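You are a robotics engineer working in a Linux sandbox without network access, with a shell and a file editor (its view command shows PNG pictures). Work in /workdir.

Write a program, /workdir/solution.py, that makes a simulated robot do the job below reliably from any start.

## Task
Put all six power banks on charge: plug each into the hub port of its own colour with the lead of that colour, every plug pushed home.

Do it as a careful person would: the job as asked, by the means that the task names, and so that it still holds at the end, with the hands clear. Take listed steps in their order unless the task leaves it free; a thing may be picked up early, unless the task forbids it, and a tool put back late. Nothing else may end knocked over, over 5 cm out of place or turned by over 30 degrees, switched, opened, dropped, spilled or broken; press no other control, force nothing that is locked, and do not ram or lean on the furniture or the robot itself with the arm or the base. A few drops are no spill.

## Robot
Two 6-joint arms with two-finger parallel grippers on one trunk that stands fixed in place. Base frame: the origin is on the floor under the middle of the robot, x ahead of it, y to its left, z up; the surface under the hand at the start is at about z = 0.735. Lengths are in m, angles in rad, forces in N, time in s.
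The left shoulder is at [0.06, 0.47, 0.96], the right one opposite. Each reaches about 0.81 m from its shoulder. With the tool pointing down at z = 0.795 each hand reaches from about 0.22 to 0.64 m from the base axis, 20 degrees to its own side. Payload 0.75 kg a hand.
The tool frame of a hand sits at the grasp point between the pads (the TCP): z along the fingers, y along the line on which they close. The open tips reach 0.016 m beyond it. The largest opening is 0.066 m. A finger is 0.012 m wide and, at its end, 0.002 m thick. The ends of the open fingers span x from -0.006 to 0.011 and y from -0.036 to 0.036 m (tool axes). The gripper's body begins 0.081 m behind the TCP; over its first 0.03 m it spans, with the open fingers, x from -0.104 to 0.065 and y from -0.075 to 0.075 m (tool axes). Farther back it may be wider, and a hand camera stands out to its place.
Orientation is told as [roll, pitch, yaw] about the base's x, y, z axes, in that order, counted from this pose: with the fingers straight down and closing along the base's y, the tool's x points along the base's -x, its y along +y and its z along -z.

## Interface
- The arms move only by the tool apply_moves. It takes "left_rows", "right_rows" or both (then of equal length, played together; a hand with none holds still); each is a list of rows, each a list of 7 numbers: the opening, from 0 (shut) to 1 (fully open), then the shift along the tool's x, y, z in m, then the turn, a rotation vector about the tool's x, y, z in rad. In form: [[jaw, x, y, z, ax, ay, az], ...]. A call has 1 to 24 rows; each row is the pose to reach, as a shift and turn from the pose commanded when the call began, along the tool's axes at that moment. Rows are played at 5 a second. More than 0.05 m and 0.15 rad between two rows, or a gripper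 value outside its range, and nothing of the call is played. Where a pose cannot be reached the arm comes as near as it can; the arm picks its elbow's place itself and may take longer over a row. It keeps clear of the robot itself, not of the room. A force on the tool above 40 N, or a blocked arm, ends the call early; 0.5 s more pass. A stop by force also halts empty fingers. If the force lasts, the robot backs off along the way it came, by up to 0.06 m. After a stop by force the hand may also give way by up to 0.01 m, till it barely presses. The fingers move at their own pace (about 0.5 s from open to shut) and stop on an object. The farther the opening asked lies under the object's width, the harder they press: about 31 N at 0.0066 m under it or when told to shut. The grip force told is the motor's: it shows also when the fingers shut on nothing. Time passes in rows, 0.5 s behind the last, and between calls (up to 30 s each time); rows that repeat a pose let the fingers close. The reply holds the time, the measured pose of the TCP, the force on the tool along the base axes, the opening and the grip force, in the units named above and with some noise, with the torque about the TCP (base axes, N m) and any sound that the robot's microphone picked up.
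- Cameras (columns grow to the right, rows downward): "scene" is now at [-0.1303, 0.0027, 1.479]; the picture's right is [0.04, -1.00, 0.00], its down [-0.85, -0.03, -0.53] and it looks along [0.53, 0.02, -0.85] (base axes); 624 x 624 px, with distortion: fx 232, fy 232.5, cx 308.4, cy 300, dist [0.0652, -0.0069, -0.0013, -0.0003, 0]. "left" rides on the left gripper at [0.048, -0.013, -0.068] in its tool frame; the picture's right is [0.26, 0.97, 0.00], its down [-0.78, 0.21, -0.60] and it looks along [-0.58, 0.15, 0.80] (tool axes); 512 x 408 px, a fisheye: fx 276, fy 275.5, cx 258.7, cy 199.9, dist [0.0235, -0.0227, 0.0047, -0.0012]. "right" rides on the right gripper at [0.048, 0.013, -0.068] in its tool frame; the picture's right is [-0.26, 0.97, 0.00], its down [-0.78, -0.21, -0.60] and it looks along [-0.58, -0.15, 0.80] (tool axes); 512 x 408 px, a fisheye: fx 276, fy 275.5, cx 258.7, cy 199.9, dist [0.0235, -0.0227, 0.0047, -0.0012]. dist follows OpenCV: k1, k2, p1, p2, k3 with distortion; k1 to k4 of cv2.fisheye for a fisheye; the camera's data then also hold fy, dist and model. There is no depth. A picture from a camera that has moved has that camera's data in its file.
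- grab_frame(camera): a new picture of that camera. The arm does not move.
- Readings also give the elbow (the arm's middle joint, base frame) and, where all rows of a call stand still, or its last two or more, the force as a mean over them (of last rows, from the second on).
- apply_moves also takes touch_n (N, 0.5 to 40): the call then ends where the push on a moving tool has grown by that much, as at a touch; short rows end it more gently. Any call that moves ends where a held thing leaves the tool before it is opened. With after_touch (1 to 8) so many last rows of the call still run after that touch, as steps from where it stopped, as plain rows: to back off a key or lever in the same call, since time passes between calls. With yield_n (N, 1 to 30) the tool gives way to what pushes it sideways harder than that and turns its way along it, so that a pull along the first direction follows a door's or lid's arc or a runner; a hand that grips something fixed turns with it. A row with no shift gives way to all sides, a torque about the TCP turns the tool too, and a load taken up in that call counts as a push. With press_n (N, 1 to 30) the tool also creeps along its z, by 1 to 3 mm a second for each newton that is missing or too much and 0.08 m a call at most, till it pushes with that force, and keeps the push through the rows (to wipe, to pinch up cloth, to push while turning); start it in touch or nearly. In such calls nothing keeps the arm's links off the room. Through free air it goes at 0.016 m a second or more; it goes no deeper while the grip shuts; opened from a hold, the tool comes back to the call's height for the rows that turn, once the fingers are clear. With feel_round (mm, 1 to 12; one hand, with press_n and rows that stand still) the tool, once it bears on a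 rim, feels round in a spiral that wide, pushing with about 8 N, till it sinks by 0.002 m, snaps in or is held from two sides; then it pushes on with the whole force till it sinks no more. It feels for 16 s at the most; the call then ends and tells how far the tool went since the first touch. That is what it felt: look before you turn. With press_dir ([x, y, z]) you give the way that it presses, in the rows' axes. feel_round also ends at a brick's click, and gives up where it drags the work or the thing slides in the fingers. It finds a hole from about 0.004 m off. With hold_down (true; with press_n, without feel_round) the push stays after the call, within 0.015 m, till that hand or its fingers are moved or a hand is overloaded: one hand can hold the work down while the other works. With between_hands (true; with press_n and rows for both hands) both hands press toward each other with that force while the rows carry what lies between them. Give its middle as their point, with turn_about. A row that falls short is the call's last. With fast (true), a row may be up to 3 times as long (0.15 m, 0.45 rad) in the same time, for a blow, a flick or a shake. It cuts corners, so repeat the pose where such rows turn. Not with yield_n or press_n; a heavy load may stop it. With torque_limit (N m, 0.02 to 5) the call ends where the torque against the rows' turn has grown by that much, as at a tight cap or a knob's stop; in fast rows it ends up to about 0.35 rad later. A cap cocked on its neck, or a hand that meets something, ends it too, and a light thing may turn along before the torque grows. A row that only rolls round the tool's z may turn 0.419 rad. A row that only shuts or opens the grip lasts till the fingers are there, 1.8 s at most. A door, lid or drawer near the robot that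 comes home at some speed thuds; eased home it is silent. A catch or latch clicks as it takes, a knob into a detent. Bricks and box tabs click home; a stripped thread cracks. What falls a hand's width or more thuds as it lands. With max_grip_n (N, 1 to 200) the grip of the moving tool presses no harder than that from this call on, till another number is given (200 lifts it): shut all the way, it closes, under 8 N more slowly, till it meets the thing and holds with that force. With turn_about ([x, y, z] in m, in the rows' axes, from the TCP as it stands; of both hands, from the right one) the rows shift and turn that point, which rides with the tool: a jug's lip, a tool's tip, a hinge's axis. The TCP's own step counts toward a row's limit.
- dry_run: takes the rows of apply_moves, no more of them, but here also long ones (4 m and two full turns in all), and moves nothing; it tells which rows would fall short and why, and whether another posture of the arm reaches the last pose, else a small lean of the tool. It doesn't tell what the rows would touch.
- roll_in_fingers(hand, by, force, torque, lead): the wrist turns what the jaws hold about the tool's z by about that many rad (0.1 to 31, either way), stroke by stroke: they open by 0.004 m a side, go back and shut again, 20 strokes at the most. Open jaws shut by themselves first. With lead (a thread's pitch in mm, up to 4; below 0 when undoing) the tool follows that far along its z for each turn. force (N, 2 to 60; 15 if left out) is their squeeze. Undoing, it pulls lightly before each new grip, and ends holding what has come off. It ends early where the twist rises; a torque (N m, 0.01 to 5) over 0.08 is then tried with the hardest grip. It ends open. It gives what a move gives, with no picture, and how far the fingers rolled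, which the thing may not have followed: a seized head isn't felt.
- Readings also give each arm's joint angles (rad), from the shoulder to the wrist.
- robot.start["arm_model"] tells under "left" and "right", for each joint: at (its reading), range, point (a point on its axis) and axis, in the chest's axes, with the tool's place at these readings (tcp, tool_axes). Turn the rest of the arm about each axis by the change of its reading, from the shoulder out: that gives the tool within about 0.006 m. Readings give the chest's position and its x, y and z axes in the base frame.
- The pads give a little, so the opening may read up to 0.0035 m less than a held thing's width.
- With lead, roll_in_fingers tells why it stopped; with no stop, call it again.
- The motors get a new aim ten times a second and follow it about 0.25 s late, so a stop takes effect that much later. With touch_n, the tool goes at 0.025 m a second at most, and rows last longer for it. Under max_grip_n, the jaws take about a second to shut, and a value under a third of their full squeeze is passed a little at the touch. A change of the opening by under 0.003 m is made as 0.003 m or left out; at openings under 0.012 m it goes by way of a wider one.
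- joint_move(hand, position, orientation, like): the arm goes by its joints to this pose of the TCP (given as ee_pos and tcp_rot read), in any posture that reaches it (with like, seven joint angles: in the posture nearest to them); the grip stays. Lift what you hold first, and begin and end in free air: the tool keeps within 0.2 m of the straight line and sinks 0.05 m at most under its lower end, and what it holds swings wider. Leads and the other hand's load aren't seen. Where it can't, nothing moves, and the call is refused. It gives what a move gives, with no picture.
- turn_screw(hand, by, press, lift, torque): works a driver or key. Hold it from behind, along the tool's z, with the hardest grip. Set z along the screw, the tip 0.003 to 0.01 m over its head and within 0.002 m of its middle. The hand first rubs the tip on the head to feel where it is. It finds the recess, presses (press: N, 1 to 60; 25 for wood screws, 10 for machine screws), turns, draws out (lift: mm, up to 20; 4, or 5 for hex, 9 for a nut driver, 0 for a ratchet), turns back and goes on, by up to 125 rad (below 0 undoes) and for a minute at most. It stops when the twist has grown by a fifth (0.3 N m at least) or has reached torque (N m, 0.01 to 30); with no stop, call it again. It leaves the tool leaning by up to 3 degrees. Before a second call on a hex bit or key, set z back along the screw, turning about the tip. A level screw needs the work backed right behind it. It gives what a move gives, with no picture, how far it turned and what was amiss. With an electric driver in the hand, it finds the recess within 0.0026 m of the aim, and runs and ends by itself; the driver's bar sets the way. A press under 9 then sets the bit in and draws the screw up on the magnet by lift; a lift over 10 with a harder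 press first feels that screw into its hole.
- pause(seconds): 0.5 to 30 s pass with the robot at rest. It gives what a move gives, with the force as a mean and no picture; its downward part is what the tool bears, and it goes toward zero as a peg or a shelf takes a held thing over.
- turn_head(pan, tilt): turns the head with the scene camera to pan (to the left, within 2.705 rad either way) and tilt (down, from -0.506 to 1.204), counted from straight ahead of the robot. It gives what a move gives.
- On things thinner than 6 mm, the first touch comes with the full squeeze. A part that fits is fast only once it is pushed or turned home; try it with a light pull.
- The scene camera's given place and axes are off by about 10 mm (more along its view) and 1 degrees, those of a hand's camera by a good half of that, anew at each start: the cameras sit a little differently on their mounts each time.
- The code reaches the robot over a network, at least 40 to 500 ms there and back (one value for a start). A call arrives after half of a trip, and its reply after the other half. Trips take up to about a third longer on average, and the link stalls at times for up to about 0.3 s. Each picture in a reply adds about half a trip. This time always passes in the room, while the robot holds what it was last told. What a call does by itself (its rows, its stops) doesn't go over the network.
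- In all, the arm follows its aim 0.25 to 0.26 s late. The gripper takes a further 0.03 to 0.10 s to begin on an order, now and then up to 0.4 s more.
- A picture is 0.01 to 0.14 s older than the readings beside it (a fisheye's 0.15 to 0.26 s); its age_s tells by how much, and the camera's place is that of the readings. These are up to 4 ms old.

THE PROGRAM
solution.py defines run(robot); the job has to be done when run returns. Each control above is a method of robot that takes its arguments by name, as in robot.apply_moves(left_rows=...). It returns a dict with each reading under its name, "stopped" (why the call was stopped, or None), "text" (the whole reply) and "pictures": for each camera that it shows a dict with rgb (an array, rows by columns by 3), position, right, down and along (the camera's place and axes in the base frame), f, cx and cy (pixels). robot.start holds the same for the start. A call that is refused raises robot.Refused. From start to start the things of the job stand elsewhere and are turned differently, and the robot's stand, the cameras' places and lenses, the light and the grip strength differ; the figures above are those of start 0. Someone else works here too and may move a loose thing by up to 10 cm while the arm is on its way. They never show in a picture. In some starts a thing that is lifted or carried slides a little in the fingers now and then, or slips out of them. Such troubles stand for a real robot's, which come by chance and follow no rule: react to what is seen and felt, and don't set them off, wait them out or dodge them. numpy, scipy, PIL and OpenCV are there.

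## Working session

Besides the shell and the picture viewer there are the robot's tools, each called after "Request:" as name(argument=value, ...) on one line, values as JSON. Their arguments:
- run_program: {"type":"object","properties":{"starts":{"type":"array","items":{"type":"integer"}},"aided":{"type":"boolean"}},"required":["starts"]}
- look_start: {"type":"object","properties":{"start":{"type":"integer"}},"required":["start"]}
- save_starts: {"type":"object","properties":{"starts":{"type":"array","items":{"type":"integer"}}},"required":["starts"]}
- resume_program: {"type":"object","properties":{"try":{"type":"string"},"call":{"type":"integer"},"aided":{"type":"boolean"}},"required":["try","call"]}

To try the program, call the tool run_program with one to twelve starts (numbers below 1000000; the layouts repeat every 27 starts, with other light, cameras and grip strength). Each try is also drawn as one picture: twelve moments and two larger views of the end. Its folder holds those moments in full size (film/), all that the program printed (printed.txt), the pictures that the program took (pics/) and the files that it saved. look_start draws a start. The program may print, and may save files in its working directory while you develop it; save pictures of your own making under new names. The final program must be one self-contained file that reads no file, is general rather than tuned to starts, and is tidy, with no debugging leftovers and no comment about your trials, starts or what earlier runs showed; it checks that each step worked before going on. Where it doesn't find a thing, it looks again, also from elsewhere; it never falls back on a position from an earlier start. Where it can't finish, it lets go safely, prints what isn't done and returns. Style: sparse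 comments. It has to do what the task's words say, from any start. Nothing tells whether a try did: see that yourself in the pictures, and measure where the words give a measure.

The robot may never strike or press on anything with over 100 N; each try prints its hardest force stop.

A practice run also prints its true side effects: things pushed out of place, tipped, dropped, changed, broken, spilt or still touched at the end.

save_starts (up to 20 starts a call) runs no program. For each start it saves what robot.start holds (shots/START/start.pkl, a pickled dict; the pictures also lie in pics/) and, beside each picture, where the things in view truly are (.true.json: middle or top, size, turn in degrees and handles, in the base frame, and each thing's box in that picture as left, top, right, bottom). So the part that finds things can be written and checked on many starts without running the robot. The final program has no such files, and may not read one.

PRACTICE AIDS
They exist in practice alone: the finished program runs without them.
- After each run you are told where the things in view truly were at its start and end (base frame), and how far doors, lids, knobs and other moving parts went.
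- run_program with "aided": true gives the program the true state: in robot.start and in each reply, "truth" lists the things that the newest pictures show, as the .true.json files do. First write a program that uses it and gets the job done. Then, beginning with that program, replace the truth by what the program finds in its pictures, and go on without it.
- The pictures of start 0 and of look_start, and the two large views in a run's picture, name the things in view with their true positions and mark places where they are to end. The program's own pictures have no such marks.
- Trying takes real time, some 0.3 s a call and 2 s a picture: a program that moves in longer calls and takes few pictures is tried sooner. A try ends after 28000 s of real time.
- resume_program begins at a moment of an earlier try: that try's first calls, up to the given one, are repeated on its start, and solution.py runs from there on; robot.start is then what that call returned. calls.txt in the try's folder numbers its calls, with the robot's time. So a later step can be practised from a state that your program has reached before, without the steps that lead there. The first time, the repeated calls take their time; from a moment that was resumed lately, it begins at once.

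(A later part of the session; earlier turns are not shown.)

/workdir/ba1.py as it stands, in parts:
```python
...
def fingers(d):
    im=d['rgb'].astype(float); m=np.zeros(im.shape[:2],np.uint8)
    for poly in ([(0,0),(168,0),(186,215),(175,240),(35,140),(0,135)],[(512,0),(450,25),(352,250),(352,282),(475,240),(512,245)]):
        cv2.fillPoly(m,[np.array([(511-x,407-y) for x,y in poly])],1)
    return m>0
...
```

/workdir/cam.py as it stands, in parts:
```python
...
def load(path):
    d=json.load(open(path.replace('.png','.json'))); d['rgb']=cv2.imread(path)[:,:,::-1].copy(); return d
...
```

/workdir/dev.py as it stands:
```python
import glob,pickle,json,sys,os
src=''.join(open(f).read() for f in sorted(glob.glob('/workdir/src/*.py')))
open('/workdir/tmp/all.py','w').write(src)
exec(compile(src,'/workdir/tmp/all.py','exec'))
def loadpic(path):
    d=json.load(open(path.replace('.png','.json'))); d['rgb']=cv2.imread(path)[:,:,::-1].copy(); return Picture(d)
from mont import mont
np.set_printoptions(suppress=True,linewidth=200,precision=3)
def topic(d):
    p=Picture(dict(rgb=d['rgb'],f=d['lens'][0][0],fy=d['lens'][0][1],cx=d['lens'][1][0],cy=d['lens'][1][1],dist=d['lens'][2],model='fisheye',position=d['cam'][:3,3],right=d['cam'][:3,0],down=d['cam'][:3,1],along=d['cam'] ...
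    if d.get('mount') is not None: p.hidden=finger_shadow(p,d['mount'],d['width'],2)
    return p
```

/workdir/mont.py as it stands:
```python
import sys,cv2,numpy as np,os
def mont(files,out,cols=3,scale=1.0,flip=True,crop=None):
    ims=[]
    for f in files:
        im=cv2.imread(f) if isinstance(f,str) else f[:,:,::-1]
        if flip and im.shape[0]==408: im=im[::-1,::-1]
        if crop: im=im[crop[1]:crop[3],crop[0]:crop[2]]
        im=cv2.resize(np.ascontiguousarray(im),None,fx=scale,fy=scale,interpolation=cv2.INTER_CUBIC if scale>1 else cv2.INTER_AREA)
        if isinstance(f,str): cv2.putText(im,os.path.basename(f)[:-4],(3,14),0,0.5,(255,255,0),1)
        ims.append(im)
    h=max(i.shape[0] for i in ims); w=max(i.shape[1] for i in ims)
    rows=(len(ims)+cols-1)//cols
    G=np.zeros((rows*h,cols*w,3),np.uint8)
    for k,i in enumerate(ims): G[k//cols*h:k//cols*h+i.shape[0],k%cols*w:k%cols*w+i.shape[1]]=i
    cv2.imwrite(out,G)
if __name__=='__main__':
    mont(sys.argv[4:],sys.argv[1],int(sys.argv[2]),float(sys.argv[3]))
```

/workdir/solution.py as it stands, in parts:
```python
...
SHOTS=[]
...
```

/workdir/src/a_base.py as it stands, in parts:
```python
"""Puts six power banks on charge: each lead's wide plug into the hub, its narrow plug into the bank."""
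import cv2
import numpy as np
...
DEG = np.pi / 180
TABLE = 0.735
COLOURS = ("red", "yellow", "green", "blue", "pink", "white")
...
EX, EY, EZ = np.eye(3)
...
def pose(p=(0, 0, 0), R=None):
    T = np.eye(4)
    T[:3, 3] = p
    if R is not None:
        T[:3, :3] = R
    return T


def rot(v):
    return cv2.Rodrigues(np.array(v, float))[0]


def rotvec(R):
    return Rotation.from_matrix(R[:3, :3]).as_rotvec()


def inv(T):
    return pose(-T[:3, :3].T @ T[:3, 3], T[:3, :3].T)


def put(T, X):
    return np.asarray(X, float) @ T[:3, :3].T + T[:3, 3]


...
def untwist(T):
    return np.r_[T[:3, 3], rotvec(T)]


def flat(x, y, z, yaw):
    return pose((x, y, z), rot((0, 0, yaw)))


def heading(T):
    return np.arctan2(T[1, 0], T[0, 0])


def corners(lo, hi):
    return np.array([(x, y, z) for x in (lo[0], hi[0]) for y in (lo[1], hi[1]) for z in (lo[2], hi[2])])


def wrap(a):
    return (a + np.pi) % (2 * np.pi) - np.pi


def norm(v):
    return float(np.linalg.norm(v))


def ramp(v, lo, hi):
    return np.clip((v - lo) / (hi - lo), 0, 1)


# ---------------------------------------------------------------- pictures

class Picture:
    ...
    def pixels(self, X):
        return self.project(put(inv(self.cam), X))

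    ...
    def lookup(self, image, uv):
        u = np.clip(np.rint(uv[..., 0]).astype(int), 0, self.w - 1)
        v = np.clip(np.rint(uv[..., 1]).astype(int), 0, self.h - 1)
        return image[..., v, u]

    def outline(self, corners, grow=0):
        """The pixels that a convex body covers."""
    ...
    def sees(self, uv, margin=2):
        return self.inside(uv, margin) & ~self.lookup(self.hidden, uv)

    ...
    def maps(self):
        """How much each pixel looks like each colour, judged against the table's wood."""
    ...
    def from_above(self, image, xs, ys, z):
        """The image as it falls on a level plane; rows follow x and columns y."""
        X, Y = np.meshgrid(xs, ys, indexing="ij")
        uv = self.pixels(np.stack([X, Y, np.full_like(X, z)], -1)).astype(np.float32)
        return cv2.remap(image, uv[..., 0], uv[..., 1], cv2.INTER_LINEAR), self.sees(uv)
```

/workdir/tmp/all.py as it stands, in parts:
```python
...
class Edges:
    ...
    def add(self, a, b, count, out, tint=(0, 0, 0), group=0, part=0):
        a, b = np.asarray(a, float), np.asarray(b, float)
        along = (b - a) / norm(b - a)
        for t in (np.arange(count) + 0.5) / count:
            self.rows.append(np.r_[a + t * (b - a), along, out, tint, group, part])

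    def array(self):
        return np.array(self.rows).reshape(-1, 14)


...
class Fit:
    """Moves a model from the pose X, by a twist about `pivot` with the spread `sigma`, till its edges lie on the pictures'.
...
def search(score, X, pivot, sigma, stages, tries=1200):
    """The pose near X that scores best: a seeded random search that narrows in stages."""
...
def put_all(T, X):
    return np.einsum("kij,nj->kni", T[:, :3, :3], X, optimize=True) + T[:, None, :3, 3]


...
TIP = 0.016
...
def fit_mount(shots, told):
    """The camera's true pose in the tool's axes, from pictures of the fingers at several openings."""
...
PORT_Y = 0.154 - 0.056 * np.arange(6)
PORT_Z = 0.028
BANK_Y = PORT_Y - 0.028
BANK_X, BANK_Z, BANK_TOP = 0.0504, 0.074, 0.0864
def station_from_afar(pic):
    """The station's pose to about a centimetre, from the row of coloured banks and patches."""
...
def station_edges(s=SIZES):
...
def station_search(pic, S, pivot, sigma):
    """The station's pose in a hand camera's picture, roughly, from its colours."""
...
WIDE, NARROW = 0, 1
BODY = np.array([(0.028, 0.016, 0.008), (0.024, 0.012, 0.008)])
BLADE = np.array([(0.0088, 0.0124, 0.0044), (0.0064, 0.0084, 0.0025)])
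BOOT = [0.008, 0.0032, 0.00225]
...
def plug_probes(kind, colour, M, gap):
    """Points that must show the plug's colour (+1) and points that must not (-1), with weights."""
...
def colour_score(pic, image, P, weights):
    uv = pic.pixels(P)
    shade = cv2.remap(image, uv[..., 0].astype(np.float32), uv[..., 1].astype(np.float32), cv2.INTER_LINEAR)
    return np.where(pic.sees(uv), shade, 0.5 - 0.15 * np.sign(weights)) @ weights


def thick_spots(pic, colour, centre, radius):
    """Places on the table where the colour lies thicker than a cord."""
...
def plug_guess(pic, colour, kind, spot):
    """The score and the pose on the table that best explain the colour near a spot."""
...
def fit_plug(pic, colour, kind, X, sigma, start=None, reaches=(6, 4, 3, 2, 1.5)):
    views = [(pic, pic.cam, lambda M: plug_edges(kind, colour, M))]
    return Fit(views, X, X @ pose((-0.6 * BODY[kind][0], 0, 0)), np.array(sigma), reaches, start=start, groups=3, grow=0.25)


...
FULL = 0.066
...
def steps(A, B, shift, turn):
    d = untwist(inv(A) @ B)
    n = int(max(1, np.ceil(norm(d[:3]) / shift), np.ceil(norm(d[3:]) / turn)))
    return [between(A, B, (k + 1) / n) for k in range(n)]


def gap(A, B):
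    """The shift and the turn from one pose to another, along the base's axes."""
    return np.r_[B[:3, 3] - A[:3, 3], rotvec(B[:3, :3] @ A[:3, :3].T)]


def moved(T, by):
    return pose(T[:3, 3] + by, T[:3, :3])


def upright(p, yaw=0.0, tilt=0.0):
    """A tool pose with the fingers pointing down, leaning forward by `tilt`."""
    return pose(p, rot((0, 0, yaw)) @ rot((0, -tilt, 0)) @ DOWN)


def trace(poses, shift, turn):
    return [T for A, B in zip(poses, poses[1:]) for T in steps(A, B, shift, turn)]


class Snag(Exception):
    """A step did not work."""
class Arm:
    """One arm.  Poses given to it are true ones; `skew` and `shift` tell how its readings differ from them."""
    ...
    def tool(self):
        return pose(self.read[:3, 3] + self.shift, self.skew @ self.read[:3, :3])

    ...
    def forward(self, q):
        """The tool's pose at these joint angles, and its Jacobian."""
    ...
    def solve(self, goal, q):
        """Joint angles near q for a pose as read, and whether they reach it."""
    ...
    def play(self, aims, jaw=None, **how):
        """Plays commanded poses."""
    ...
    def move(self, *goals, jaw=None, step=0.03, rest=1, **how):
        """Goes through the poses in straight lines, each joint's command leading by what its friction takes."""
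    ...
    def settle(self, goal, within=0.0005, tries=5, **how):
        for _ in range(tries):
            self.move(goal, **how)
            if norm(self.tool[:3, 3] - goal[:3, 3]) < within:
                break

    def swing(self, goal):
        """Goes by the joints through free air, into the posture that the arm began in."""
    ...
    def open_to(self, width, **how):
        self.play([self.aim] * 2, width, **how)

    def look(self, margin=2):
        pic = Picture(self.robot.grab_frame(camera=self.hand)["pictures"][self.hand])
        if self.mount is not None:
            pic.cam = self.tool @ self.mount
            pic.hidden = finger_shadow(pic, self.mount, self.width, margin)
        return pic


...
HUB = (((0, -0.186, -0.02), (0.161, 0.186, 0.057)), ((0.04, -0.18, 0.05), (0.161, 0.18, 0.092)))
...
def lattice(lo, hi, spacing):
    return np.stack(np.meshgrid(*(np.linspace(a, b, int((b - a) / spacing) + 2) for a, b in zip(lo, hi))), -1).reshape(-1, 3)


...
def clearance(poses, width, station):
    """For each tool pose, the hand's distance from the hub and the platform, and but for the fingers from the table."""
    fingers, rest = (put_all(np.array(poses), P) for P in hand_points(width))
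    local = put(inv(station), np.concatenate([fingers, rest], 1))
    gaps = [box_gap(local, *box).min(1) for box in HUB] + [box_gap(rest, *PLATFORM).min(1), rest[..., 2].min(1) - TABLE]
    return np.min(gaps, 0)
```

```bash
cd /workdir; cat > src/f_plan.py <<'EOF'


# ---------------------------------------------------------------- choosing grips and ways

CARRY = 0.08
STAND_OFF = 0.02
TILTS = (0.45, 0.55, 0.35, 0.65, 0.25, 0.12, 0.0)
SPARE = 0.012
Plan = namedtuple("Plan", "cost arm tilt turned goal docks")


def name(key):
    return f"{('wide', 'narrow')[key[1]]} {COLOURS[key[0]]} plug"


def mate(key):
    return key[0], 1 - key[1]


def port(key):
    colour, kind = key
    return pose((0, PORT_Y[colour], PORT_Z) if kind == WIDE else (BANK_X, BANK_Y[colour], BANK_Z))


def grip_pose(X, kind, tilt, turned=False, back=0.7):
    """The tool's pose for taking a plug by its narrow sides, the fingertips just clear of what it lies on."""
    tips = put(X, (-back * BODY[kind][0], 0, 0)) + (0.005 * np.sin(tilt) - 0.003) * EZ
    return upright(tips, heading(X) + np.pi * turned, tilt) @ pose(-TIP * EZ)


def usual_hold(kind, tilt, turned=False):
    return inv(grip_pose(pose(), kind, tilt, turned))


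def effort(arm, poses, width, station):
    """The cost of working at each pose; infinite where the arm or the hand has too little room."""
    cost = arm.strain(poses) ** 2
    near = np.flatnonzero(cost < 0.72)
    room = np.zeros(len(cost))
    if len(near):
        room[near] = clearance(np.array(poses)[near], width, station)
    return np.where(room > 0.005, cost + ramp(room, 0.012, 0.005) * 0.5, np.inf)


def passable(arm, poses, width, station, room):
    path = trace([poses[0], *poses], 0.015, 0.06)
    strain, gaps = arm.strain(path), clearance(path, width, station)
    return strain.max() < max(1, strain[0] + 0.05) and gaps.min() > min(room, gaps[0] - 0.002, gaps[-1] - 0.002)


def eased(arm, T, height):
    """The pose with its fingertips at least so high, drawn toward the shoulder or pushed from it where that is needed."""
    T = moved(T, max(0, TABLE + height + TIP - T[2, 3]) * EZ)
    inward = np.r_[arm.points[1][:2] - T[:2, 3], 0]
    options = [moved(T, t * inward / norm(inward)) for t in (0, 0.015, 0.03, 0.06, -0.03, -0.06)]
    return options[np.maximum(arm.strain(options), 0.6).argmin()]


def at_ease(arm, T):
    away = T[:2, 3] - arm.points[1][:2]
    return eased(arm, upright(T[:3, 3], np.arctan2(away[1], away[0]), 0), 0.15)


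def free_way(arm, goal, width, station):
    """A way for the empty hand that stays above the leads."""
    here = arm.tool
    up, over = eased(arm, here, 0.13), eased(arm, goal, 0.13)
    ways = [[up, over, goal], [up, at_ease(arm, up), over, goal], [up, at_ease(arm, over), over, goal],
            [up, at_ease(arm, up), at_ease(arm, over), over, goal]]
    if norm(gap(here, goal)[:2]) < 0.03:
        ways.insert(0, [goal])
    return next((way for way in ways if passable(arm, [here] + way, width, station, 0.012)), None)


def carry_way(arm, key, hold, start, end, station, loose):
    """Tool poses that draw a lead low and sideways along the front of the hub, so that its other end stays on the table."""
    a, b = inv(station) @ start, inv(station) @ end
    spots = [a[:2, 3]]
    if a[0, 3] > -0.035 and abs(a[1, 3]) > 0.18:
        spots.append(np.array([-0.045, np.sign(a[1, 3]) * 0.24]))
    spots.append(np.array([min(b[0, 3], -0.045), b[1, 3]]))
    lengths = np.cumsum([0] + [norm(q - p) + 1e-6 for p, q in zip(spots, spots[1:])])
    marks = np.unique(np.r_[min(0.04, lengths[-1] / 3), lengths[1:], max(lengths[-1] - 0.07, lengths[-1] * 2 / 3)])
    points = np.c_[np.interp(marks, lengths, [p[0] for p in spots]), np.interp(marks, lengths, [p[1] for p in spots])]
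    share = marks / lengths[-1]
    even = heading(a) + (heading(b) - heading(a)) * share
    ahead = np.sign(b[1, 3] - a[1, 3]) * np.minimum(1, 3 * np.minimum(share, 1 - share) + 0.5 * (share < 1) * (share > 0.5))
    width = BODY[key[1]][1]
    for veer in (1.0, 0.5, 0) if loose and abs(b[1, 3] - a[1, 3]) > 0.15 else (0,):
        for dip in (0, 0.2, 0.4):
            plugs = [station @ flat(x, y, max(CARRY, b[2, 3]), yaw + veer * turn) @ pose(R=rot((0, dip * (t < 1) * np.sign(-hold[0, 0]), 0)))
                     for (x, y), yaw, turn, t in zip(points, even, ahead, share)]
            way = [X @ inv(hold) for X in [moved(start, 0.02 * EZ)] + plugs + [end]]
            if passable(arm, [start @ inv(hold)] + way, width, station, 0.008):
                return way
    return None


def stand_off(key, station):
    return station @ port(key) @ pose(-(BLADE[key[1]][0] + STAND_OFF) * EX)


def dock_effort(arm, key, hold, station):
    poses = [stand_off(key, station) @ inv(hold), station @ port(key) @ inv(hold)]
    return arm.strain(poses).max() ** 2 if np.isfinite(effort(arm, poses[:1], BODY[key[1]][1], station)[0]) and arm.strain(poses[1:])[0] < 0.85 else np.inf


def grips(arms, key, X, station, turned=False):
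    kind = key[1]
    for arm in arms:
        costs = effort(arm, [grip_pose(X, kind, tilt, turned) for tilt in TILTS], BODY[kind][1] + SPARE, station)
        yield from ((cost, arm, tilt) for cost, tilt in zip(costs, TILTS) if np.isfinite(cost))


def plan_direct(arms, key, X, station, loose):
    """One grip from the table to the port."""
    options = [(cost + 2 * dock_effort(arm, key, usual_hold(key[1], tilt), station) + 3 * (tilt - 0.45) ** 2, arm, tilt)
               for cost, arm, tilt in grips(arms, key, X, station)]
    goal = stand_off(key, station)
    for cost, arm, tilt in sorted(options, key=lambda option: option[0]):
        if np.isfinite(cost) and carry_way(arm, key, usual_hold(key[1], tilt), X, goal, station, loose):
            return Plan(cost, arm, tilt, False, goal, True)
    return None


def plan_relay(arms, key, X, station, loose, edge, taken):
    """A move to a free place on the table from which one grip reaches the port."""
    kind, width = key[1], BODY[key[1]][1] + SPARE
    grid = np.array([(x, y, yaw) for x in np.arange(-0.14, -0.035, 0.02) for y in np.arange(-0.34, 0.35, 0.02) for yaw in np.linspace(-1.5, 1.5, 7)])
    spots = np.array([station @ flat(x, y, BODY[kind][2] / 2, yaw) for x, y, yaw in grid])
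    along = put_all(spots, np.outer([0.01, -0.02, -0.045], EX))
    room = np.linalg.norm(along[:, :, None, :2] - taken[None, None, :, :2], axis=-1).min((1, 2))
    cost = 3 * ramp(room, 0.045, 0.015) + 0.15 * grid[:, 2] ** 2 + 3 * np.linalg.norm(spots[:, :2, 3] - X[:2, 3], axis=1)
    cost += 2 * ramp(along[:, :, 0].min(1), edge + 0.05, edge + 0.015)
    ok = along[:, :, 0].min(1) > edge + 0.012
    if not loose:
        ok &= np.linalg.norm(along[:, 2] - put(station @ port(mate(key)), -0.06 * EX), axis=1) < 0.2
    spots, cost = spots[ok], cost[ok]
    onward = np.full(len(spots), np.inf)
    for arm in arms:
        for tilt in TILTS:
            docking = 2 * dock_effort(arm, key, usual_hold(kind, tilt), station) + 3 * (tilt - 0.45) ** 2
            if np.isfinite(docking):
                onward = np.minimum(onward, docking + 1.5 * effort(arm, spots @ inv(usual_hold(kind, tilt)), width, station))
    ok = np.isfinite(onward)
    spots, cost, options = spots[ok], (cost + onward)[ok], []
    for turned in (False, True) if len(spots) else ():
        for first, arm, tilt in grips(arms, key, X, station, turned):
            total = cost + first + turned + (tilt - 0.35) ** 2 + effort(arm, spots @ inv(usual_hold(kind, tilt, turned)), width, station)
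            options += [Plan(total[k], arm, tilt, turned, spots[k], False) for k in np.argsort(total)[:4] if np.isfinite(total[k])]
    for plan in sorted(options, key=lambda plan: plan.cost):
        if carry_way(plan.arm, key, usual_hold(kind, plan.tilt, plan.turned), X, plan.goal, station, loose):
            return plan
    return None
EOF
sed -i 's/^import cv2$/from collections import Counter, namedtuple\n\nimport cv2/' src/a_base.py
cat > src/g_job.py <<'EOF'


# ---------------------------------------------------------------- the job

KEYS = [(colour, kind) for colour in range(6) for kind in (WIDE, NARROW)]
STIFFNESS = np.array([250, 330, 300, 60, 150, 20.0])
Sighting = namedtuple("Sighting", "pose rank crowd")


def plug_outline(pic, X, kind, pad=0.0, grow=0):
    half = BODY[kind] / 2 + pad
    return pic.outline(put(X, corners((-BODY[kind][0] - BOOT[0] - pad, -half[1], -half[2]), (BLADE[kind][0] + pad, half[1], half[2]))), grow)


def crowding(pic, key, X, back):
    """How much of the room that the fingers need is taken by cords or plugs."""
    colour, kind = key
    x, half = -back * BODY[kind][0], BODY[kind][1] / 2
    beside = lattice((x - 0.009, half + 0.001, -0.002), (x + 0.009, half + 0.011, -0.002), 0.001)
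    uv = pic.pixels(put(X, np.r_[beside, beside * (1, -1, 1)]))
    shown = pic.sees(uv) & ~pic.lookup(plug_outline(pic, X, kind, grow=2), uv)
    return float((pic.lookup(pic.maps, uv).max(0)[shown] > 0.5).sum() / max(shown.sum(), 100))


def level_hold(hold, kind):
    """The pads centre a plug and set it square; only its place between them and its pitch are free."""
    back = pose(-0.7 * BODY[kind][0] * EX)
    T = hold @ back
    ahead = T[:3, 0] * (1, 0, 1) / norm(T[[0, 2], 0])
    side = np.sign(T[1, 1]) * EY
    return pose(T[:3, 3] * (1, 0, 1), np.c_[ahead, side, np.cross(ahead, side)]) @ inv(back)


class Job:
    def __init__(self, robot):
        self.robot, self.arms = robot, [Arm(robot, "left"), Arm(robot, "right")]
        self.station, self.edge, self.bank_shift = None, 0.28, np.zeros(6)
        self.seen, self.guess, self.fresh, self.home, self.tries = {}, {}, set(), set(), Counter()

    # ------------------------------------------------------------ getting about

    def rest_pose(self, arm):
        return upright((0.36, 0.5 * arm.side, 1.05))

    def travel(self, arm, goal, width=None):
        for other in self.arms:
            if other is not arm and norm(gap(other.tool, self.rest_pose(other))[:3]) > 0.05:
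                self.go(other, self.rest_pose(other), FULL)
        self.go(arm, goal, width)

    def go(self, arm, goal, width):
        way = free_way(arm, goal, max(width or 0, arm.width), self.station)
        if way is None:
            raise Snag("found no way for the hand")
        if arm.tool[2, 3] < TABLE + 0.11 and len(way) > 1:
            arm.move(way.pop(0), rest=0)
        arm.move(*way, jaw=width, step=0.04)

    def recover(self):
        """Lets go of what is held, low over the table if it can, and brings the hands clear."""
        for arm in self.arms:
            for step in (self.let_go, self.rise):
                try:
                    step(arm)
                except (Snag, self.robot.Refused):
                    pass

    def let_go(self, arm):
        if arm.jaw > 0:
            return
        try:
            over = put(inv(self.station), put(arm.tool, TIP * EZ))
            if arm.width > 0.005 and (over[0] < -0.035 or abs(over[1]) > 0.22):
                arm.move(moved(arm.tool, min(0, 0.012 - over[2]) * EZ), step=0.01)
        finally:
            arm.open_to(arm.width + 0.01)

    def rise(self, arm):
        if arm.tool[2, 3] < TABLE + 0.14:
            arm.move(arm.tool @ pose(-0.03 * EZ))
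            arm.move(eased(arm, arm.tool, 0.15))
        if arm.adrift:
            arm.swing(self.rest_pose(arm))

    # ------------------------------------------------------------ setting up

    def calibrate(self, arm):
        """Finds where the hand's camera sits, from pictures of the fingers."""
        for x, y, tilt in ((0.40, 0.40, 0), (0.40, 0.52, 0.2), (0.46, 0.46, 0.6)):
            arm.move(upright((x, y * arm.side, 0.96), 0, tilt))
            shots = []
            for width in (0.036, FULL):
                arm.open_to(width)
                shots.append((arm.look(), arm.width))
            fit = fit_mount(shots, inv(arm.read) @ shots[-1][0].told)
            log('mount', arm.hand, show(inv(fit.pose)), '%.2f' % fit.share)  #D
            if fit.share > 0.8:
                arm.mount = inv(fit.pose)
                return arm.move(self.rest_pose(arm))
        raise Snag("could not find the fingers in their camera's picture")

    def station_model(self, seated=()):
        E = station_edges()
        E[:, 1] += np.r_[0, self.bank_shift][E[:, 13].astype(int)]
        return E[~np.isin(E[:, 12], [2 + 6 * kind + colour for colour, kind in seated])]

    def fit_station(self, pic, S, pivot, sigma, rough):
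        E = self.station_model(self.home)
        start = station_search(pic, S, pivot, sigma)[0] if rough else None
        return Fit([(pic, pic.cam, lambda M: E)], S, pivot, sigma, (8, 5, 3, 2, 1.5), start=start, groups=13, grow=0.4,
                   slack=[(1 + k, EY, 0.0008) for k in range(6)])

    def find_station(self):
        """Finds the hub and the table's edge, and squares each arm's readings with the hub."""
        scene = Picture(self.robot.grab_frame(camera="scene")["pictures"]["scene"])
        score, rough = station_from_afar(scene)
        if score < 0.4:
            raise Snag("did not find the hub")
        self.station, views = rough, []
        for arm in self.arms:
            for x, y, z in ((-0.03, 0.15, 0.13), (-0.06, 0.17, 0.16), (-0.05, 0.12, 0.14)):
                self.travel(arm, eased(arm, upright(put(rough, (x, y * arm.side, z)), heading(rough), 0.5), 0), FULL)
                pic = shot(arm, 'station')
                fit = self.fit_station(pic, rough, pose(pic.cam[:3, 3]), np.r_[0.025, 0.025, 0.015, 0.06, 0.06, 0.07], True)
                log('station', arm.hand, '%.2f %d' % (fit.share, fit.count), show(fit.pose), fit.slack * 1e3)  #D
                if fit.share > 0.75 and fit.count > 70:
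                    break
            else:
                raise Snag("could not make out the hub's ports")
            self.bank_shift += fit.slack
            views.append((arm.read, inv(fit.pose) @ arm.tool))
        read, local = (np.array([view[k][:2, 3] for view in views]) for k in (0, 1))
        yaw = wrap(np.arctan2(*(read[0] - read[1])[::-1]) - np.arctan2(*(local[0] - local[1])[::-1]))
        self.station = flat(*(read.mean(0) - rot(yaw * EZ)[:2, :2] @ local.mean(0)), TABLE, yaw)
        for arm, (read, local) in zip(self.arms, views):
            T = self.station @ local
            arm.skew, arm.shift = T[:3, :3] @ read[:3, :3].T, T[:3, 3] - read[:3, 3]
        xs = np.arange(0.15, rough[0, 3] - 0.06, 0.003)
        light = np.median(scene.from_above(scene.rgb.mean(-1), xs, rough[1, 3] + np.linspace(-0.25, 0.25, 50), TABLE)[0], 1)
        dark = np.flatnonzero(light < 0.72 * light[-5:].mean())
        self.edge = (xs[dark[-1]] if len(dark) else xs[0]) + self.station[0, 3] - rough[0, 3]
        log('S', show(self.station), 'edge %.3f' % self.edge, [(a.shift * 1e3, rotvec(a.skew) / DEG) for a in self.arms])  #D

    # ------------------------------------------------------------ finding plugs

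    def table_picture(self, arm, tag):
        pic = shot(arm, tag)
        for box in HUB:
            pic.hidden |= pic.outline(put(self.station, corners(np.maximum(box[0], (-1, -1, 0.004)), box[1])))
        for key in self.home:
            pic.hidden |= plug_outline(pic, self.station @ port(key), key[1], 0.004)
        return pic

    def glance(self, spot, height, colours):
        """Looks down at a place on the table and notes the loose plugs of these colours."""
        options = [(arm, upright((spot[0] - height * np.tan(tilt) + shift, spot[1], TABLE + height), 0, tilt))
                   for tilt, shift in ((0, 0), (-0.25, 0.02), (0.25, -0.01), (0.5, -0.02)) for arm in self.arms]
        costs = [max(arm.strain([T])[0], 0.6) + 0.01 * k + 0.05 * (arm.tool[2, 3] > 1) for k, (arm, T) in enumerate(options)]
        arm, T = options[np.argmin(costs)]
        self.travel(arm, eased(arm, T, 0), FULL)
        pic = self.table_picture(arm, 'glance')
        for colour in colours:
            kinds = [kind for kind in (WIDE, NARROW) if (colour, kind) not in self.home]
            for at in thick_spots(pic, colour, np.add(spot[:2], (0.04, 0)), 0.2) if kinds else ():
                (score, X), kind = max(((plug_guess(pic, colour, kind, at), kind) for kind in kinds), key=lambda guess: guess[0][0])
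                key, rank = (colour, kind), score - norm(X[:3, 3] - pic.cam[:3, 3])
                log('   saw', name(key), '%.2f' % score, X[:2, 3] * 1e3, '%.0f' % (heading(X) / DEG))  #D
                if score > 0.55 and (key not in self.fresh or rank > self.seen[key].rank):
                    self.seen[key] = Sighting(X, rank, min(crowding(pic, key, X, back) for back in (0.45, 0.7)))
                    self.guess[key] = X[:2, 3]
                    self.fresh.add(key)

    def viewpoints(self):
        y, near = self.station[1, 3], max(self.edge + 0.08, 0.31)
        side = [(near, 0.2), (near, 0.42), (near + 0.14, 0.45), (near + 0.28, 0.46), (near + 0.28, 0.3), (near + 0.14, 0.28)]
        return [np.array([x, y + sign * dy]) for sign in (1, -1) for x, dy in side] + [np.array([near, y])]

    def clear_view(self, key):
        return key in self.fresh and self.seen[key].rank > 0.5

    def survey(self):
        for spot in self.viewpoints():
            colours = {key[0] for key in KEYS if key not in self.home and not self.clear_view(key)}
            own = {colour for colour in colours if (colour < 3) == (spot[1] > self.station[1, 3])}
            if own:
                self.glance(spot, 0.17, own)

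    def locate(self, key):
        """Looks for a plug where it should be, and then all over the table."""
        self.fresh -= {key, mate(key)}
        guess = self.guess.get(key, put(self.station, (0, 0.3 if key[0] < 3 else -0.3, 0))[:2])
        spots = [(guess, 0.14)] + [(spot, 0.17) for spot in sorted(self.viewpoints(), key=lambda spot: norm(spot - guess))]
        for k, (spot, height) in enumerate(spots):
            self.glance(spot, height, {key[0]})
            if self.clear_view(key) or (key in self.fresh and k >= 3):
                return
        if key not in self.fresh:
            self.seen.pop(key, None)
            raise Snag(f"did not find the {name(key)}")

    # ------------------------------------------------------------ choosing the next step

    def taken(self, key):
        """Points on the table where other leads lie."""
        points = [np.full((1, 3), 9.0)]
        for other in KEYS:
            if other in self.home and mate(other) in self.home:
                points.append(put(self.station @ port(other), lattice((-0.115 - port(other)[0, 3], -0.01, 0), (0, 0.01, 0), 0.015)))
            elif other in self.seen and other not in self.home and other != key:
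                points.append(put(self.seen[other].pose, np.outer(np.arange(0.01, -0.14 if other[0] != key[0] else -0.04, -0.01), EX)))
        return np.vstack(points)

    def plan(self, key):
        X, loose = self.seen[key].pose, mate(key) not in self.home
        direct = plan_direct(self.arms, key, X, self.station, loose)
        if direct and direct.cost < 1.2:
            return direct
        relay = plan_relay(self.arms, key, X, self.station, loose, self.edge, self.taken(key))
        return relay if relay and (not direct or relay.cost + 0.3 < direct.cost) else direct

    def next_plug(self):
        """A lead that is begun is finished first; then comes the lead nearest to the hub's front, by its inner plug."""
        def cost(key):
            if mate(key) in self.home:
                return 0.25 * self.tries[key] - 1
            if key not in self.seen:
                return 0.8 + 0.25 * self.tries[key]
            X, crowd = self.seen[key].pose, self.seen[key].crowd
            other = self.seen.get(mate(key), self.seen[key]).pose
            here, there = (put(inv(self.station) @ T, -0.02 * EX) for T in (X, other))
            lead = (here + there) / 2
            outer = (here[1] - there[1]) * (1 if key[0] < 3 else -1) > 0
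            blocked = not any(grips(self.arms, key, X, self.station))
            return np.hypot(lead[0] + 0.1, lead[1]) + 0.12 * outer + 0.3 * blocked + 0.3 * ramp(crowd, 0.02, 0.15) + 0.06 * self.tries[key]
        return min((key for key in KEYS if key not in self.home and self.tries[key] < 12), key=cost, default=None)

    # ------------------------------------------------------------ taking and carrying

    def pick(self, key, plan):
        """Takes a plug and tells its pose in the tool's axes."""
        arm, (colour, kind), X, back = plan.arm, key, self.seen[key].pose, 0.7
        width = BODY[kind][1]
        above = lambda height: moved(grip_pose(X, kind, plan.tilt, plan.turned, back), height * EZ)
        wide = 0.04 if clearance([above(0.012)], 0.04, self.station)[0] > 0.008 else width + SPARE
        self.travel(arm, above(0.045), wide)
        pic = self.table_picture(arm, 'mid')
        score, X = max((plug_guess(pic, colour, kind, at) for at in thick_spots(pic, colour, put(X, -0.012 * EX), 0.035)),
                       key=lambda guess: guess[0], default=(0, X))
        fit = fit_plug(pic, colour, kind, X, (0.004, 0.004, 0.006, 0.05, 0.07, 0.08))
        log(' mid %.2f %.2f %d' % (score, fit.share, fit.count), show(fit.pose))  #D
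        if score < 0.45 or fit.share < 0.55 or abs(wrap(heading(X) - heading(self.seen[key].pose))) > 0.3:
            raise Snag(f"the {name(key)} is not where it was")
        X = fit.pose
        crowd = [crowding(pic, key, X, back) + 0.03 * abs(back - 0.7) for back in (0.7, 0.55, 0.4, 0.82)]
        back = (0.7, 0.55, 0.4, 0.82)[np.argmin(crowd)]
        arm.settle(above(0.012), 0.001, 3)
        fit = fit_plug(shot(arm, 'near'), colour, kind, X, (0.003, 0.003, 0.003, 0.04, 0.05, 0.04))
        log(' near %.2f %d' % (fit.share, fit.count), show(fit.pose), np.array(crowd) * 100)  #D
        if fit.share < 0.55:
            raise Snag(f"lost sight of the {name(key)}")
        X = fit.pose
        arm.settle(above(0.01), 0.0012, 2, jaw=width + SPARE)
        arm.settle(above(0), 0.0007, 3, step=0.005)
        log(' down', gap(above(0), arm.tool)[:3] * 1e3, arm.force)  #D
        fit = fit_plug(shot(arm, 'open'), colour, kind, X, (0.001, 0.001, 0.0007, 0.02, 0.02, 0.02), reaches=(4, 3, 2, 1.5))
        hold = inv(arm.tool) @ (fit.pose if fit.share > 0.6 else X)
        arm.open_to(0)
        log(' open %.2f %d' % (fit.share, fit.count), show(hold), 'width', arm.width, arm.grip)  #D
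        if not -0.003 < arm.width - width < 0.0003:
            raise Snag(f"missed the {name(key)}")
        return level_hold(hold, kind)

    def check_grip(self, arm, key):
        if arm.width < BODY[key[1]][1] - 0.004:
            self.guess[key] = arm.tool[:2, 3]
            raise Snag(f"the {name(key)} slipped out of the fingers")

    def carry(self, key, plan, hold):
        arm, loose = plan.arm, mate(key) not in self.home
        start = arm.tool @ hold
        way = carry_way(arm, key, hold, start, plan.goal, self.station, loose)
        if way is None:
            raise Snag(f"found no way for the {name(key)}")
        try:
            arm.move(*way[:-1], step=0.015)
        finally:
            self.guess[key] = arm.tool[:2, 3]
            if loose:
                trail = self.guess.get(mate(key), start[:2, 3]) - plan.goal[:2, 3]
                self.guess[mate(key)] = plan.goal[:2, 3] + trail * min(1, 0.24 / norm(trail))
        self.check_grip(arm, key)
        log(' carried', arm.force, arm.width)  #D

    def lay_down(self, key, plan, hold):
        arm = plan.arm
        arm.settle(moved(plan.goal @ inv(hold), 0.003 * EZ), 0.002, 2, step=0.012)
        arm.open_to(BODY[key[1]][1] + SPARE)
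        arm.move(arm.tool @ pose(-0.03 * EZ))
        self.guess[key] = plan.goal[:2, 3]

    # ------------------------------------------------------------ plugging in

    def fit_hold(self, pic, arm, key, hold):
        """The plug's pose between the pads; a wider search shows whether it has slid."""
        colour, kind = key
        X = arm.tool @ hold
        kept = fit_plug(pic, colour, kind, X, (0.0012, 0.0002, 0.001, 0.005, 0.04, 0.005), reaches=(5, 3, 2, 1.5))
        P, weights = plug_probes(kind, colour, inv(pic.cam) @ X, 0.0008)
        images = {k: cv2.GaussianBlur(pic.maps[colour], (0, 0), k) for k in (3, 1.5)}
        sigma = np.array([0.004, 0.0002, 0.003, 0.005, 0.2, 0.005])
        rough, _ = search(lambda T, k: colour_score(pic, images[k], put_all(T, P), weights), X, X @ pose(-0.7 * BODY[kind][0] * EX), sigma, (3, 3, 1.5, 1.5), 300)
        slid = fit_plug(pic, colour, kind, X, sigma, rough, (4, 3, 2, 1.5))
        fit = slid if slid.count > 1.15 * kept.count + 3 else kept
        self.holdinfo = 'p %d/%d %.2f%s' % (kept.count, slid.count, fit.share, ' SLID' * (fit is slid))  #D
        return level_hold(inv(arm.tool) @ fit.pose, kind) if fit.count >= 12 else hold

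    def sight(self, arm, key, hold, S, tag, rough=False):
        """The plug's pose in the hand and the station's pose, both from one picture."""
        self.check_grip(arm, key)
        pic = shot(arm, tag, 1)
        hold = self.fit_hold(pic, arm, key, hold)
        pic.hidden |= plug_outline(pic, arm.tool @ hold, key[1], grow=1)
        for other in self.home:
            pic.hidden |= plug_outline(pic, S @ port(other) @ pose(-BLADE[other[1]][0] * EX), other[1], 0.001)
        sigma = np.r_[[0.008 if rough else 0.003] * 3, [0.015 if rough else 0.006] * 3]
        fit = self.fit_station(pic, S, S @ port(key), sigma, rough)
        if not rough and fit.share < 0.6:
            fit = max(fit, self.fit_station(pic, S, S @ port(key), 2.5 * sigma, True), key=lambda fit: fit.count)
        shift = (self.bank_shift + fit.slack)[key[0]] * (key[1] == NARROW)
        P = fit.pose @ port(key) @ pose(shift * EY)
        log('  %-5s' % tag, self.holdinfo, 's %d %.2f' % (fit.count, fit.share), 'hold', put(hold, (0, 0, 0))[[0, 2]] * 1e3, '%.1f' % (np.arctan2(hold[2, 0], -hold[0, 0]) / DEG), 'tip', show(inv(P) @ arm.tool @ hold @ pose(BLADE[key[1]][0] * EX)), 'sh %.1f' % (shift * 1e3), 'F', arm.force)  #D
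        if fit.share < 0.5 or fit.count < 14:
            raise Snag("could not make out the port")
        return hold, fit.pose, P

    def stroke(self, arm, aim, axis):
        """Backs off and comes up to a commanded pose in one even move, so that the joints' friction repeats."""
        back = moved(aim, -STAND_OFF * axis)
        arm.play(steps(arm.aim, back, 0.01, 0.05) + [back] + steps(back, aim, 0.004, 1) + [aim])

    def line_up(self, arm, key, hold, S, offset):
        """Brings the blade into the mouth of the port."""
        tip = pose(BLADE[key[1]][0] * EX)
        hold, S, P = self.sight(arm, key, hold, S, 'off')
        wanted = lambda depth: P @ pose(np.r_[depth, offset]) @ inv(hold @ tip)
        arm.move(wanted(-0.006), step=0.004)
        for k in range(6):
            hold, S, P = self.sight(arm, key, hold, S, 'al%d' % k)
            miss = untwist(inv(P @ pose(np.r_[0, offset])) @ arm.tool @ hold @ tip)
            ready = k > 0 and norm(miss[1:3]) < 0.0005 + 0.0002 * k and miss[0] > -0.005 and norm(miss[3:]) < 0.04
            change = gap(arm.tool, wanted(0.003 if ready else -0.0022))
            if k:
                change[:3] -= 0.3 * (change[:3] - P[:3, 0] * (change[:3] @ P[:3, 0]))
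            self.stroke(arm, pose(arm.aim[:3, 3] + change[:3], rot(change[3:]) @ arm.aim[:3, :3]), P[:3, 0])
            if ready:
                return self.sight(arm, key, hold, S, 'in')
        raise Snag(f"could not line up the {name(key)}")

    def push(self, arm, key, hold, S, P):
        """Pushes straight in, harder while nothing gives; tells whether the plug went home."""
        axis, blade = P[:3, 0], BLADE[key[1]][0]
        start, lag, J = arm.read, arm.lag, arm.forward(arm.q)[1]
        pads = lambda: put(arm.read, 0.013 * EZ) - put(start, 0.013 * EZ)
        lever = start[:3, :3] @ (0.013 * EZ)
        first = depth = put(inv(P) @ arm.tool @ hold, blade * EX)[0]
        force, side, gone, looked, snapped = 3.0, np.zeros(3), 0.0, 0.0, False

        def press(force, lead):
            q = arm.solve(moved(start, (gone + lead) * axis), arm.q)[0]
            wrench = force * axis + side
            aim = arm.forward(q - lag + J.T @ np.r_[wrench, np.cross(lever, wrench)] / STIFFNESS)[0]
            arm.play(steps(arm.aim, aim, 0.002, 1) + [aim] * 2)

        for _ in range(22):
            press(force, 0.001)
            before, gone = gone, pads() @ axis
            aside = (pads() - gone * axis) @ P[:3, :3]
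            side = P[:3, :3] @ np.clip(side @ P[:3, :3] - aside * (0, 600, 1300), (0, -3, -7), (0, 3, 7))
            log('  push %.0f gone %.1f' % (force, gone * 1e3), aside[1:] * 1e3, (side @ P[:3, :3])[1:], 'F', arm.force @ P[:3, :3], txt(arm))  #D
            if snapped:
                break
            snapped = "snap" in arm.reply["text"]
            if gone - looked > 0.0025 and not snapped:
                hold, S, P = self.sight(arm, key, hold, S, 'push')
                looked, depth = gone, put(inv(P) @ arm.tool @ hold, blade * EX)[0]
                if gone - (depth - first) > 0.0045:
                    break
            if gone - before < 0.0007 and not snapped:
                force += 3 if force < 9 else 2
            if force > 24 or -arm.force @ axis > 32:
                break
        side = np.zeros(3)
        press(-3, 0)
        hold, S, P = self.sight(arm, key, hold, S, 'end')
        return snapped or put(inv(P) @ arm.tool @ hold, blade * EX)[0] > blade - 0.0004, hold, S

    def dock(self, arm, key, hold):
        hold, S, P = self.sight(arm, key, hold, self.station, 'entry', True)
        arm.move(stand_off(key, S) @ inv(hold), step=0.012)
        hold, S, P = self.sight(arm, key, hold, S, 'down', True)
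        for offset in ((0, 0), (0, 0), (0, 0.0012), (0, -0.0012)):
            done, hold, S = self.push(arm, key, *self.line_up(arm, key, hold, S, np.array(offset)))
            if done:
                break
            arm.move(stand_off(key, S) @ inv(hold), step=0.004)
        self.station = flat(*S[:2, 3], TABLE, heading(S))
        if not done:
            raise Snag(f"the {name(key)} did not go in")
        arm.open_to(BODY[key[1]][1] + 0.008)
        arm.move(arm.tool @ pose(-0.035 * EZ), step=0.01)
        self.home.add(key)

    def step(self, key):
        self.locate(key)
        plan = self.plan(key)
        if plan is None:
            raise Snag(f"found no grip for the {name(key)}")
        log('PLAN', name(key), 'cost %.2f' % plan.cost, plan.arm.hand, plan.tilt, plan.turned, 'dock' if plan.docks else show(inv(self.station) @ plan.goal), 'from', show(inv(self.station) @ self.seen[key].pose))  #D
        hold = self.pick(key, plan)
        self.carry(key, plan, hold)
        if plan.docks:
            self.dock(plan.arm, key, hold)
        else:
            self.lay_down(key, plan, hold)
        return plan.docks

    def work(self):
        for arm in self.arms:
            arm.move(self.rest_pose(arm))
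        for arm in self.arms:
            self.calibrate(arm)
        self.find_station()
        self.survey()
        key = self.next_plug()
        while key is not None:
            self.tries[key] += 1
            try:
                if not self.step(key):
                    continue
                log('HOME', name(key), CALLS[0])  #D
            except (Snag, self.robot.Refused) as trouble:
                print(f"{trouble}; looking again")
                self.recover()
                if sum(self.tries.values()) > len(self.home) + LIMIT[0]: break  #D
            key = self.next_plug()
        for arm in self.arms:
            self.go(arm, self.rest_pose(arm), FULL)
EOF
cat > src/h_run.py <<'EOF'


def run(robot):
    job = Job(robot)
    job.work()
EOF
cat > xlib.py <<'EOF'


import pickle, traceback
np.set_printoptions(suppress=True,linewidth=250,precision=1)
CALLS=[0]; SHOTS=[]; LIMIT=[8]; JOB=[None]
def log(*a): print(*a)
class Rec:
    def __init__(s,r): s.r=r; s.start=r.start; s.Refused=r.Refused
    def __getattr__(s,name):
        f=getattr(s.r,name)
        def g(**kw):
            CALLS[0]+=1; return f(**kw)
        return g
def show(T): return '%s %s'%(T[:3,3]*1e3,rotvec(T)/DEG)
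def shot(a,tag,margin=2):
    p=a.look(margin); j=JOB[0]
    SHOTS.append(dict(tag=tag,n=CALLS[0],hand=a.hand,cam=p.cam,tool=a.tool,read=a.read,mount=a.mount,width=a.width,lens=(p.f,p.c,p.k),S=j.station,home=set(j.home),told=p.told))
    print('[%d]'%CALLS[0],end='')
    return p
def txt(a): return [l for l in a.reply['text'].split('\n') if not l.startswith(('left_','right_','chest','head','time','left j','right j'))]
def run(robot):
    job=JOB[0]=Job(Rec(robot))
    try: job.work()
    except Exception: traceback.print_exc(file=__import__('sys').stdout)
    finally:
        pickle.dump(SHOTS,open('shots.pkl','wb'))
        print('.\n'*400); print('RESULT',len(job.home),'home; tries',sum(job.tries.values()),'missing',[name(k) for k in KEYS if k not in job.home])
EOF
cat >> dev.py <<'EOF'
def log(*a): print(*a)
def show(T): return '%s %s'%(T[:3,3]*1e3,rotvec(T)/DEG)
EOF
cat > t_plan.py <<'EOF'
from dev import *
import time
class Rb: start=pickle.load(open('shots/0/start.pkl','rb'))
info=pickle.load(open('tmp/lay.pkl','rb'))
job=Job(Rb)
for s,(S,names) in info.items():
    job.station=S; job.edge=min(.27,S[0,3]-.17); job.seen={}; out=[]; t0=time.time()
    for key in KEYS:
        t=names.get(name(key))
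        if t: job.seen[key]=Sighting(flat(*t['centre'],(t['yaw']+90)*DEG)@pose(((BODY[key[1]][0]+BOOT[0]-BLADE[key[1]][0])/2,0,0)),1,0)
    for key in job.seen:
        if key[1]!=(key[0]<3): continue
        p=job.plan(key)
        out.append(COLOURS[key[0]][0]+':'+('NONE' if p is None else '%s%s %.2f c%.1f'%(p.arm.hand[0].upper(),'' if p.docks else '*',p.tilt,p.cost)))
    print(s,' | '.join(out),'%.1fs'%(time.time()-t0))
EOF
python3 t_plan.py
```

```text
0 r:L 0.00 c1.0 | y:L 0.45 c0.0 | g:L 0.25 c0.2 | b:R* 0.25 c0.8 | p:R 0.45 c0.4 0.9s
1 r:L 0.65 c1.1 | y:L 0.55 c0.1 | g:L* 0.25 c1.0 | b:R* 0.00 c1.0 | p:R 0.35 c0.0 2.3s
2 r:L 0.45 c0.0 | y:L* 0.65 c1.8 | g:L* 0.12 c1.3 | b:R 0.12 c0.3 | p:R 0.12 c0.5 1.5s
3 r:L 0.55 c0.1 | y:L 0.65 c0.4 | g:L 0.65 c0.7 | b:R 0.25 c0.1 | p:R 0.12 c0.6 0.1s
4 r:L 0.00 c0.6 | y:L 0.45 c0.0 | g:L 0.12 c0.5 | b:R 0.00 c1.2 | p:R 0.25 c0.1 1.2s
5 r:L 0.12 c0.5 | y:L* 0.00 c1.0 | g:L 0.65 c1.0 | b:R 0.55 c0.1 | p:R 0.45 c0.0 0.7s
6 r:L 0.45 c0.0 | y:L 0.55 c0.1 | g:L 0.65 c1.4 | b:R 0.45 c0.0 | p:R 0.45 c0.0 1.0s
7 r:L 0.45 c0.0 | y:L* 0.45 c1.4 | g:L 0.55 c0.9 | b:R 0.00 c1.1 | p:R 0.25 c0.1 0.9s
8 r:L 0.35 c0.0 | y:L 0.12 c0.3 | g:L 0.25 c0.7 | b:R* 0.25 c0.7 | p:R 0.35 c0.6 1.1s
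9 r:L 0.25 c0.1 | y:L 0.45 c0.0 | g:L 0.55 c0.3 | b:R* 0.00 c1.3 | p:R 0.00 c1.1 1.0s
10 r:L 0.55 c0.1 | y:L 0.45 c0.0 | g:L 0.55 c0.0 | b:R* 0.25 c0.8 | p:R 0.55 c0.4 1.0s
11 r:L 0.45 c0.4 | y:L* 0.25 c0.1 | g:L* 0.35 c0.9 | b:R 0.25 c0.1 | p:R 0.25 c0.1 1.7s
12 r:NONE | y:L 0.45 c0.3 | g:L 0.25 c0.3 | b:R* 0.35 c0.8 | p:R 0.55 c0.7 1.5s
13 r:L 0.45 c0.0 | y:L 0.35 c0.8 | g:L* 0.00 c0.8 | b:R 0.25 c0.2 | p:R 0.25 c0.1 0.8s
14 r:L 0.35 c0.2 | y:L 0.55 c0.0 | g:L* 0.25 c0.9 | b:R 0.00 c0.7 | p:R 0.12 c0.3 0.8s
15 r:L 0.45 c0.3 | y:R 0.45 c0.2 | g:L* 0.25 c1.2 | b:R 0.12 c0.3 | p:R 0.35 c0.1 0.8s
16 r:L 0.65 c0.3 | y:NONE | g:L* 0.25 c0.9 | b:R 0.35 c0.0 | p:R 0.45 c0.4 1.1s
17 r:L 0.25 c0.2 | y:L 0.55 c0.1 | g:L 0.25 c0.7 | b:R 0.45 c0.3 | p:R 0.12 c0.3 0.1s
18 r:L 0.25 c0.1 | y:NONE | g:L 0.45 c0.6 | b:R 0.55 c0.2 | p:R 0.35 c0.0 0.5s
19 r:L 0.45 c0.0 | y:L* 0.00 c1.8 | g:L* 0.25 c1.1 | b:NONE | p:R 0.00 c0.7 1.8s
20 r:L 0.00 c1.1 | y:L 0.45 c0.0 | g:L 0.35 c0.2 | b:R* 0.35 c0.8 | p:R 0.55 c0.3 0.9s
21 r:L 0.45 c0.0 | y:L 0.55 c0.0 | g:L 0.45 c1.1 | b:R 0.35 c0.7 | p:R 0.25 c0.3 0.1s
22 r:L 0.45 c0.7 | y:R 0.45 c0.0 | g:L* 0.35 c1.1 | b:R 0.00 c1.0 | p:R 0.25 c0.1 0.8s
23 r:L 0.45 c0.0 | y:L 0.35 c0.4 | g:L 0.65 c0.8 | b:R 0.45 c0.7 | p:R 0.25 c0.1 0.1s
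24 r:L 0.25 c0.1 | y:R 0.45 c0.0 | g:L* 0.25 c0.6 | b:R 0.12 c0.3 | p:R 0.25 c0.1 1.1s
25 r:L 0.45 c0.0 | y:L 0.35 c0.3 | g:L 0.35 c1.0 | b:R 0.00 c1.2 | p:R 0.35 c0.1 1.1s
26 r:L 0.35 c0.0 | y:L 0.35 c0.1 | g:L 0.35 c0.1 | b:R 0.55 c0.5 | p:R 0.25 c0.1 0.1s
```

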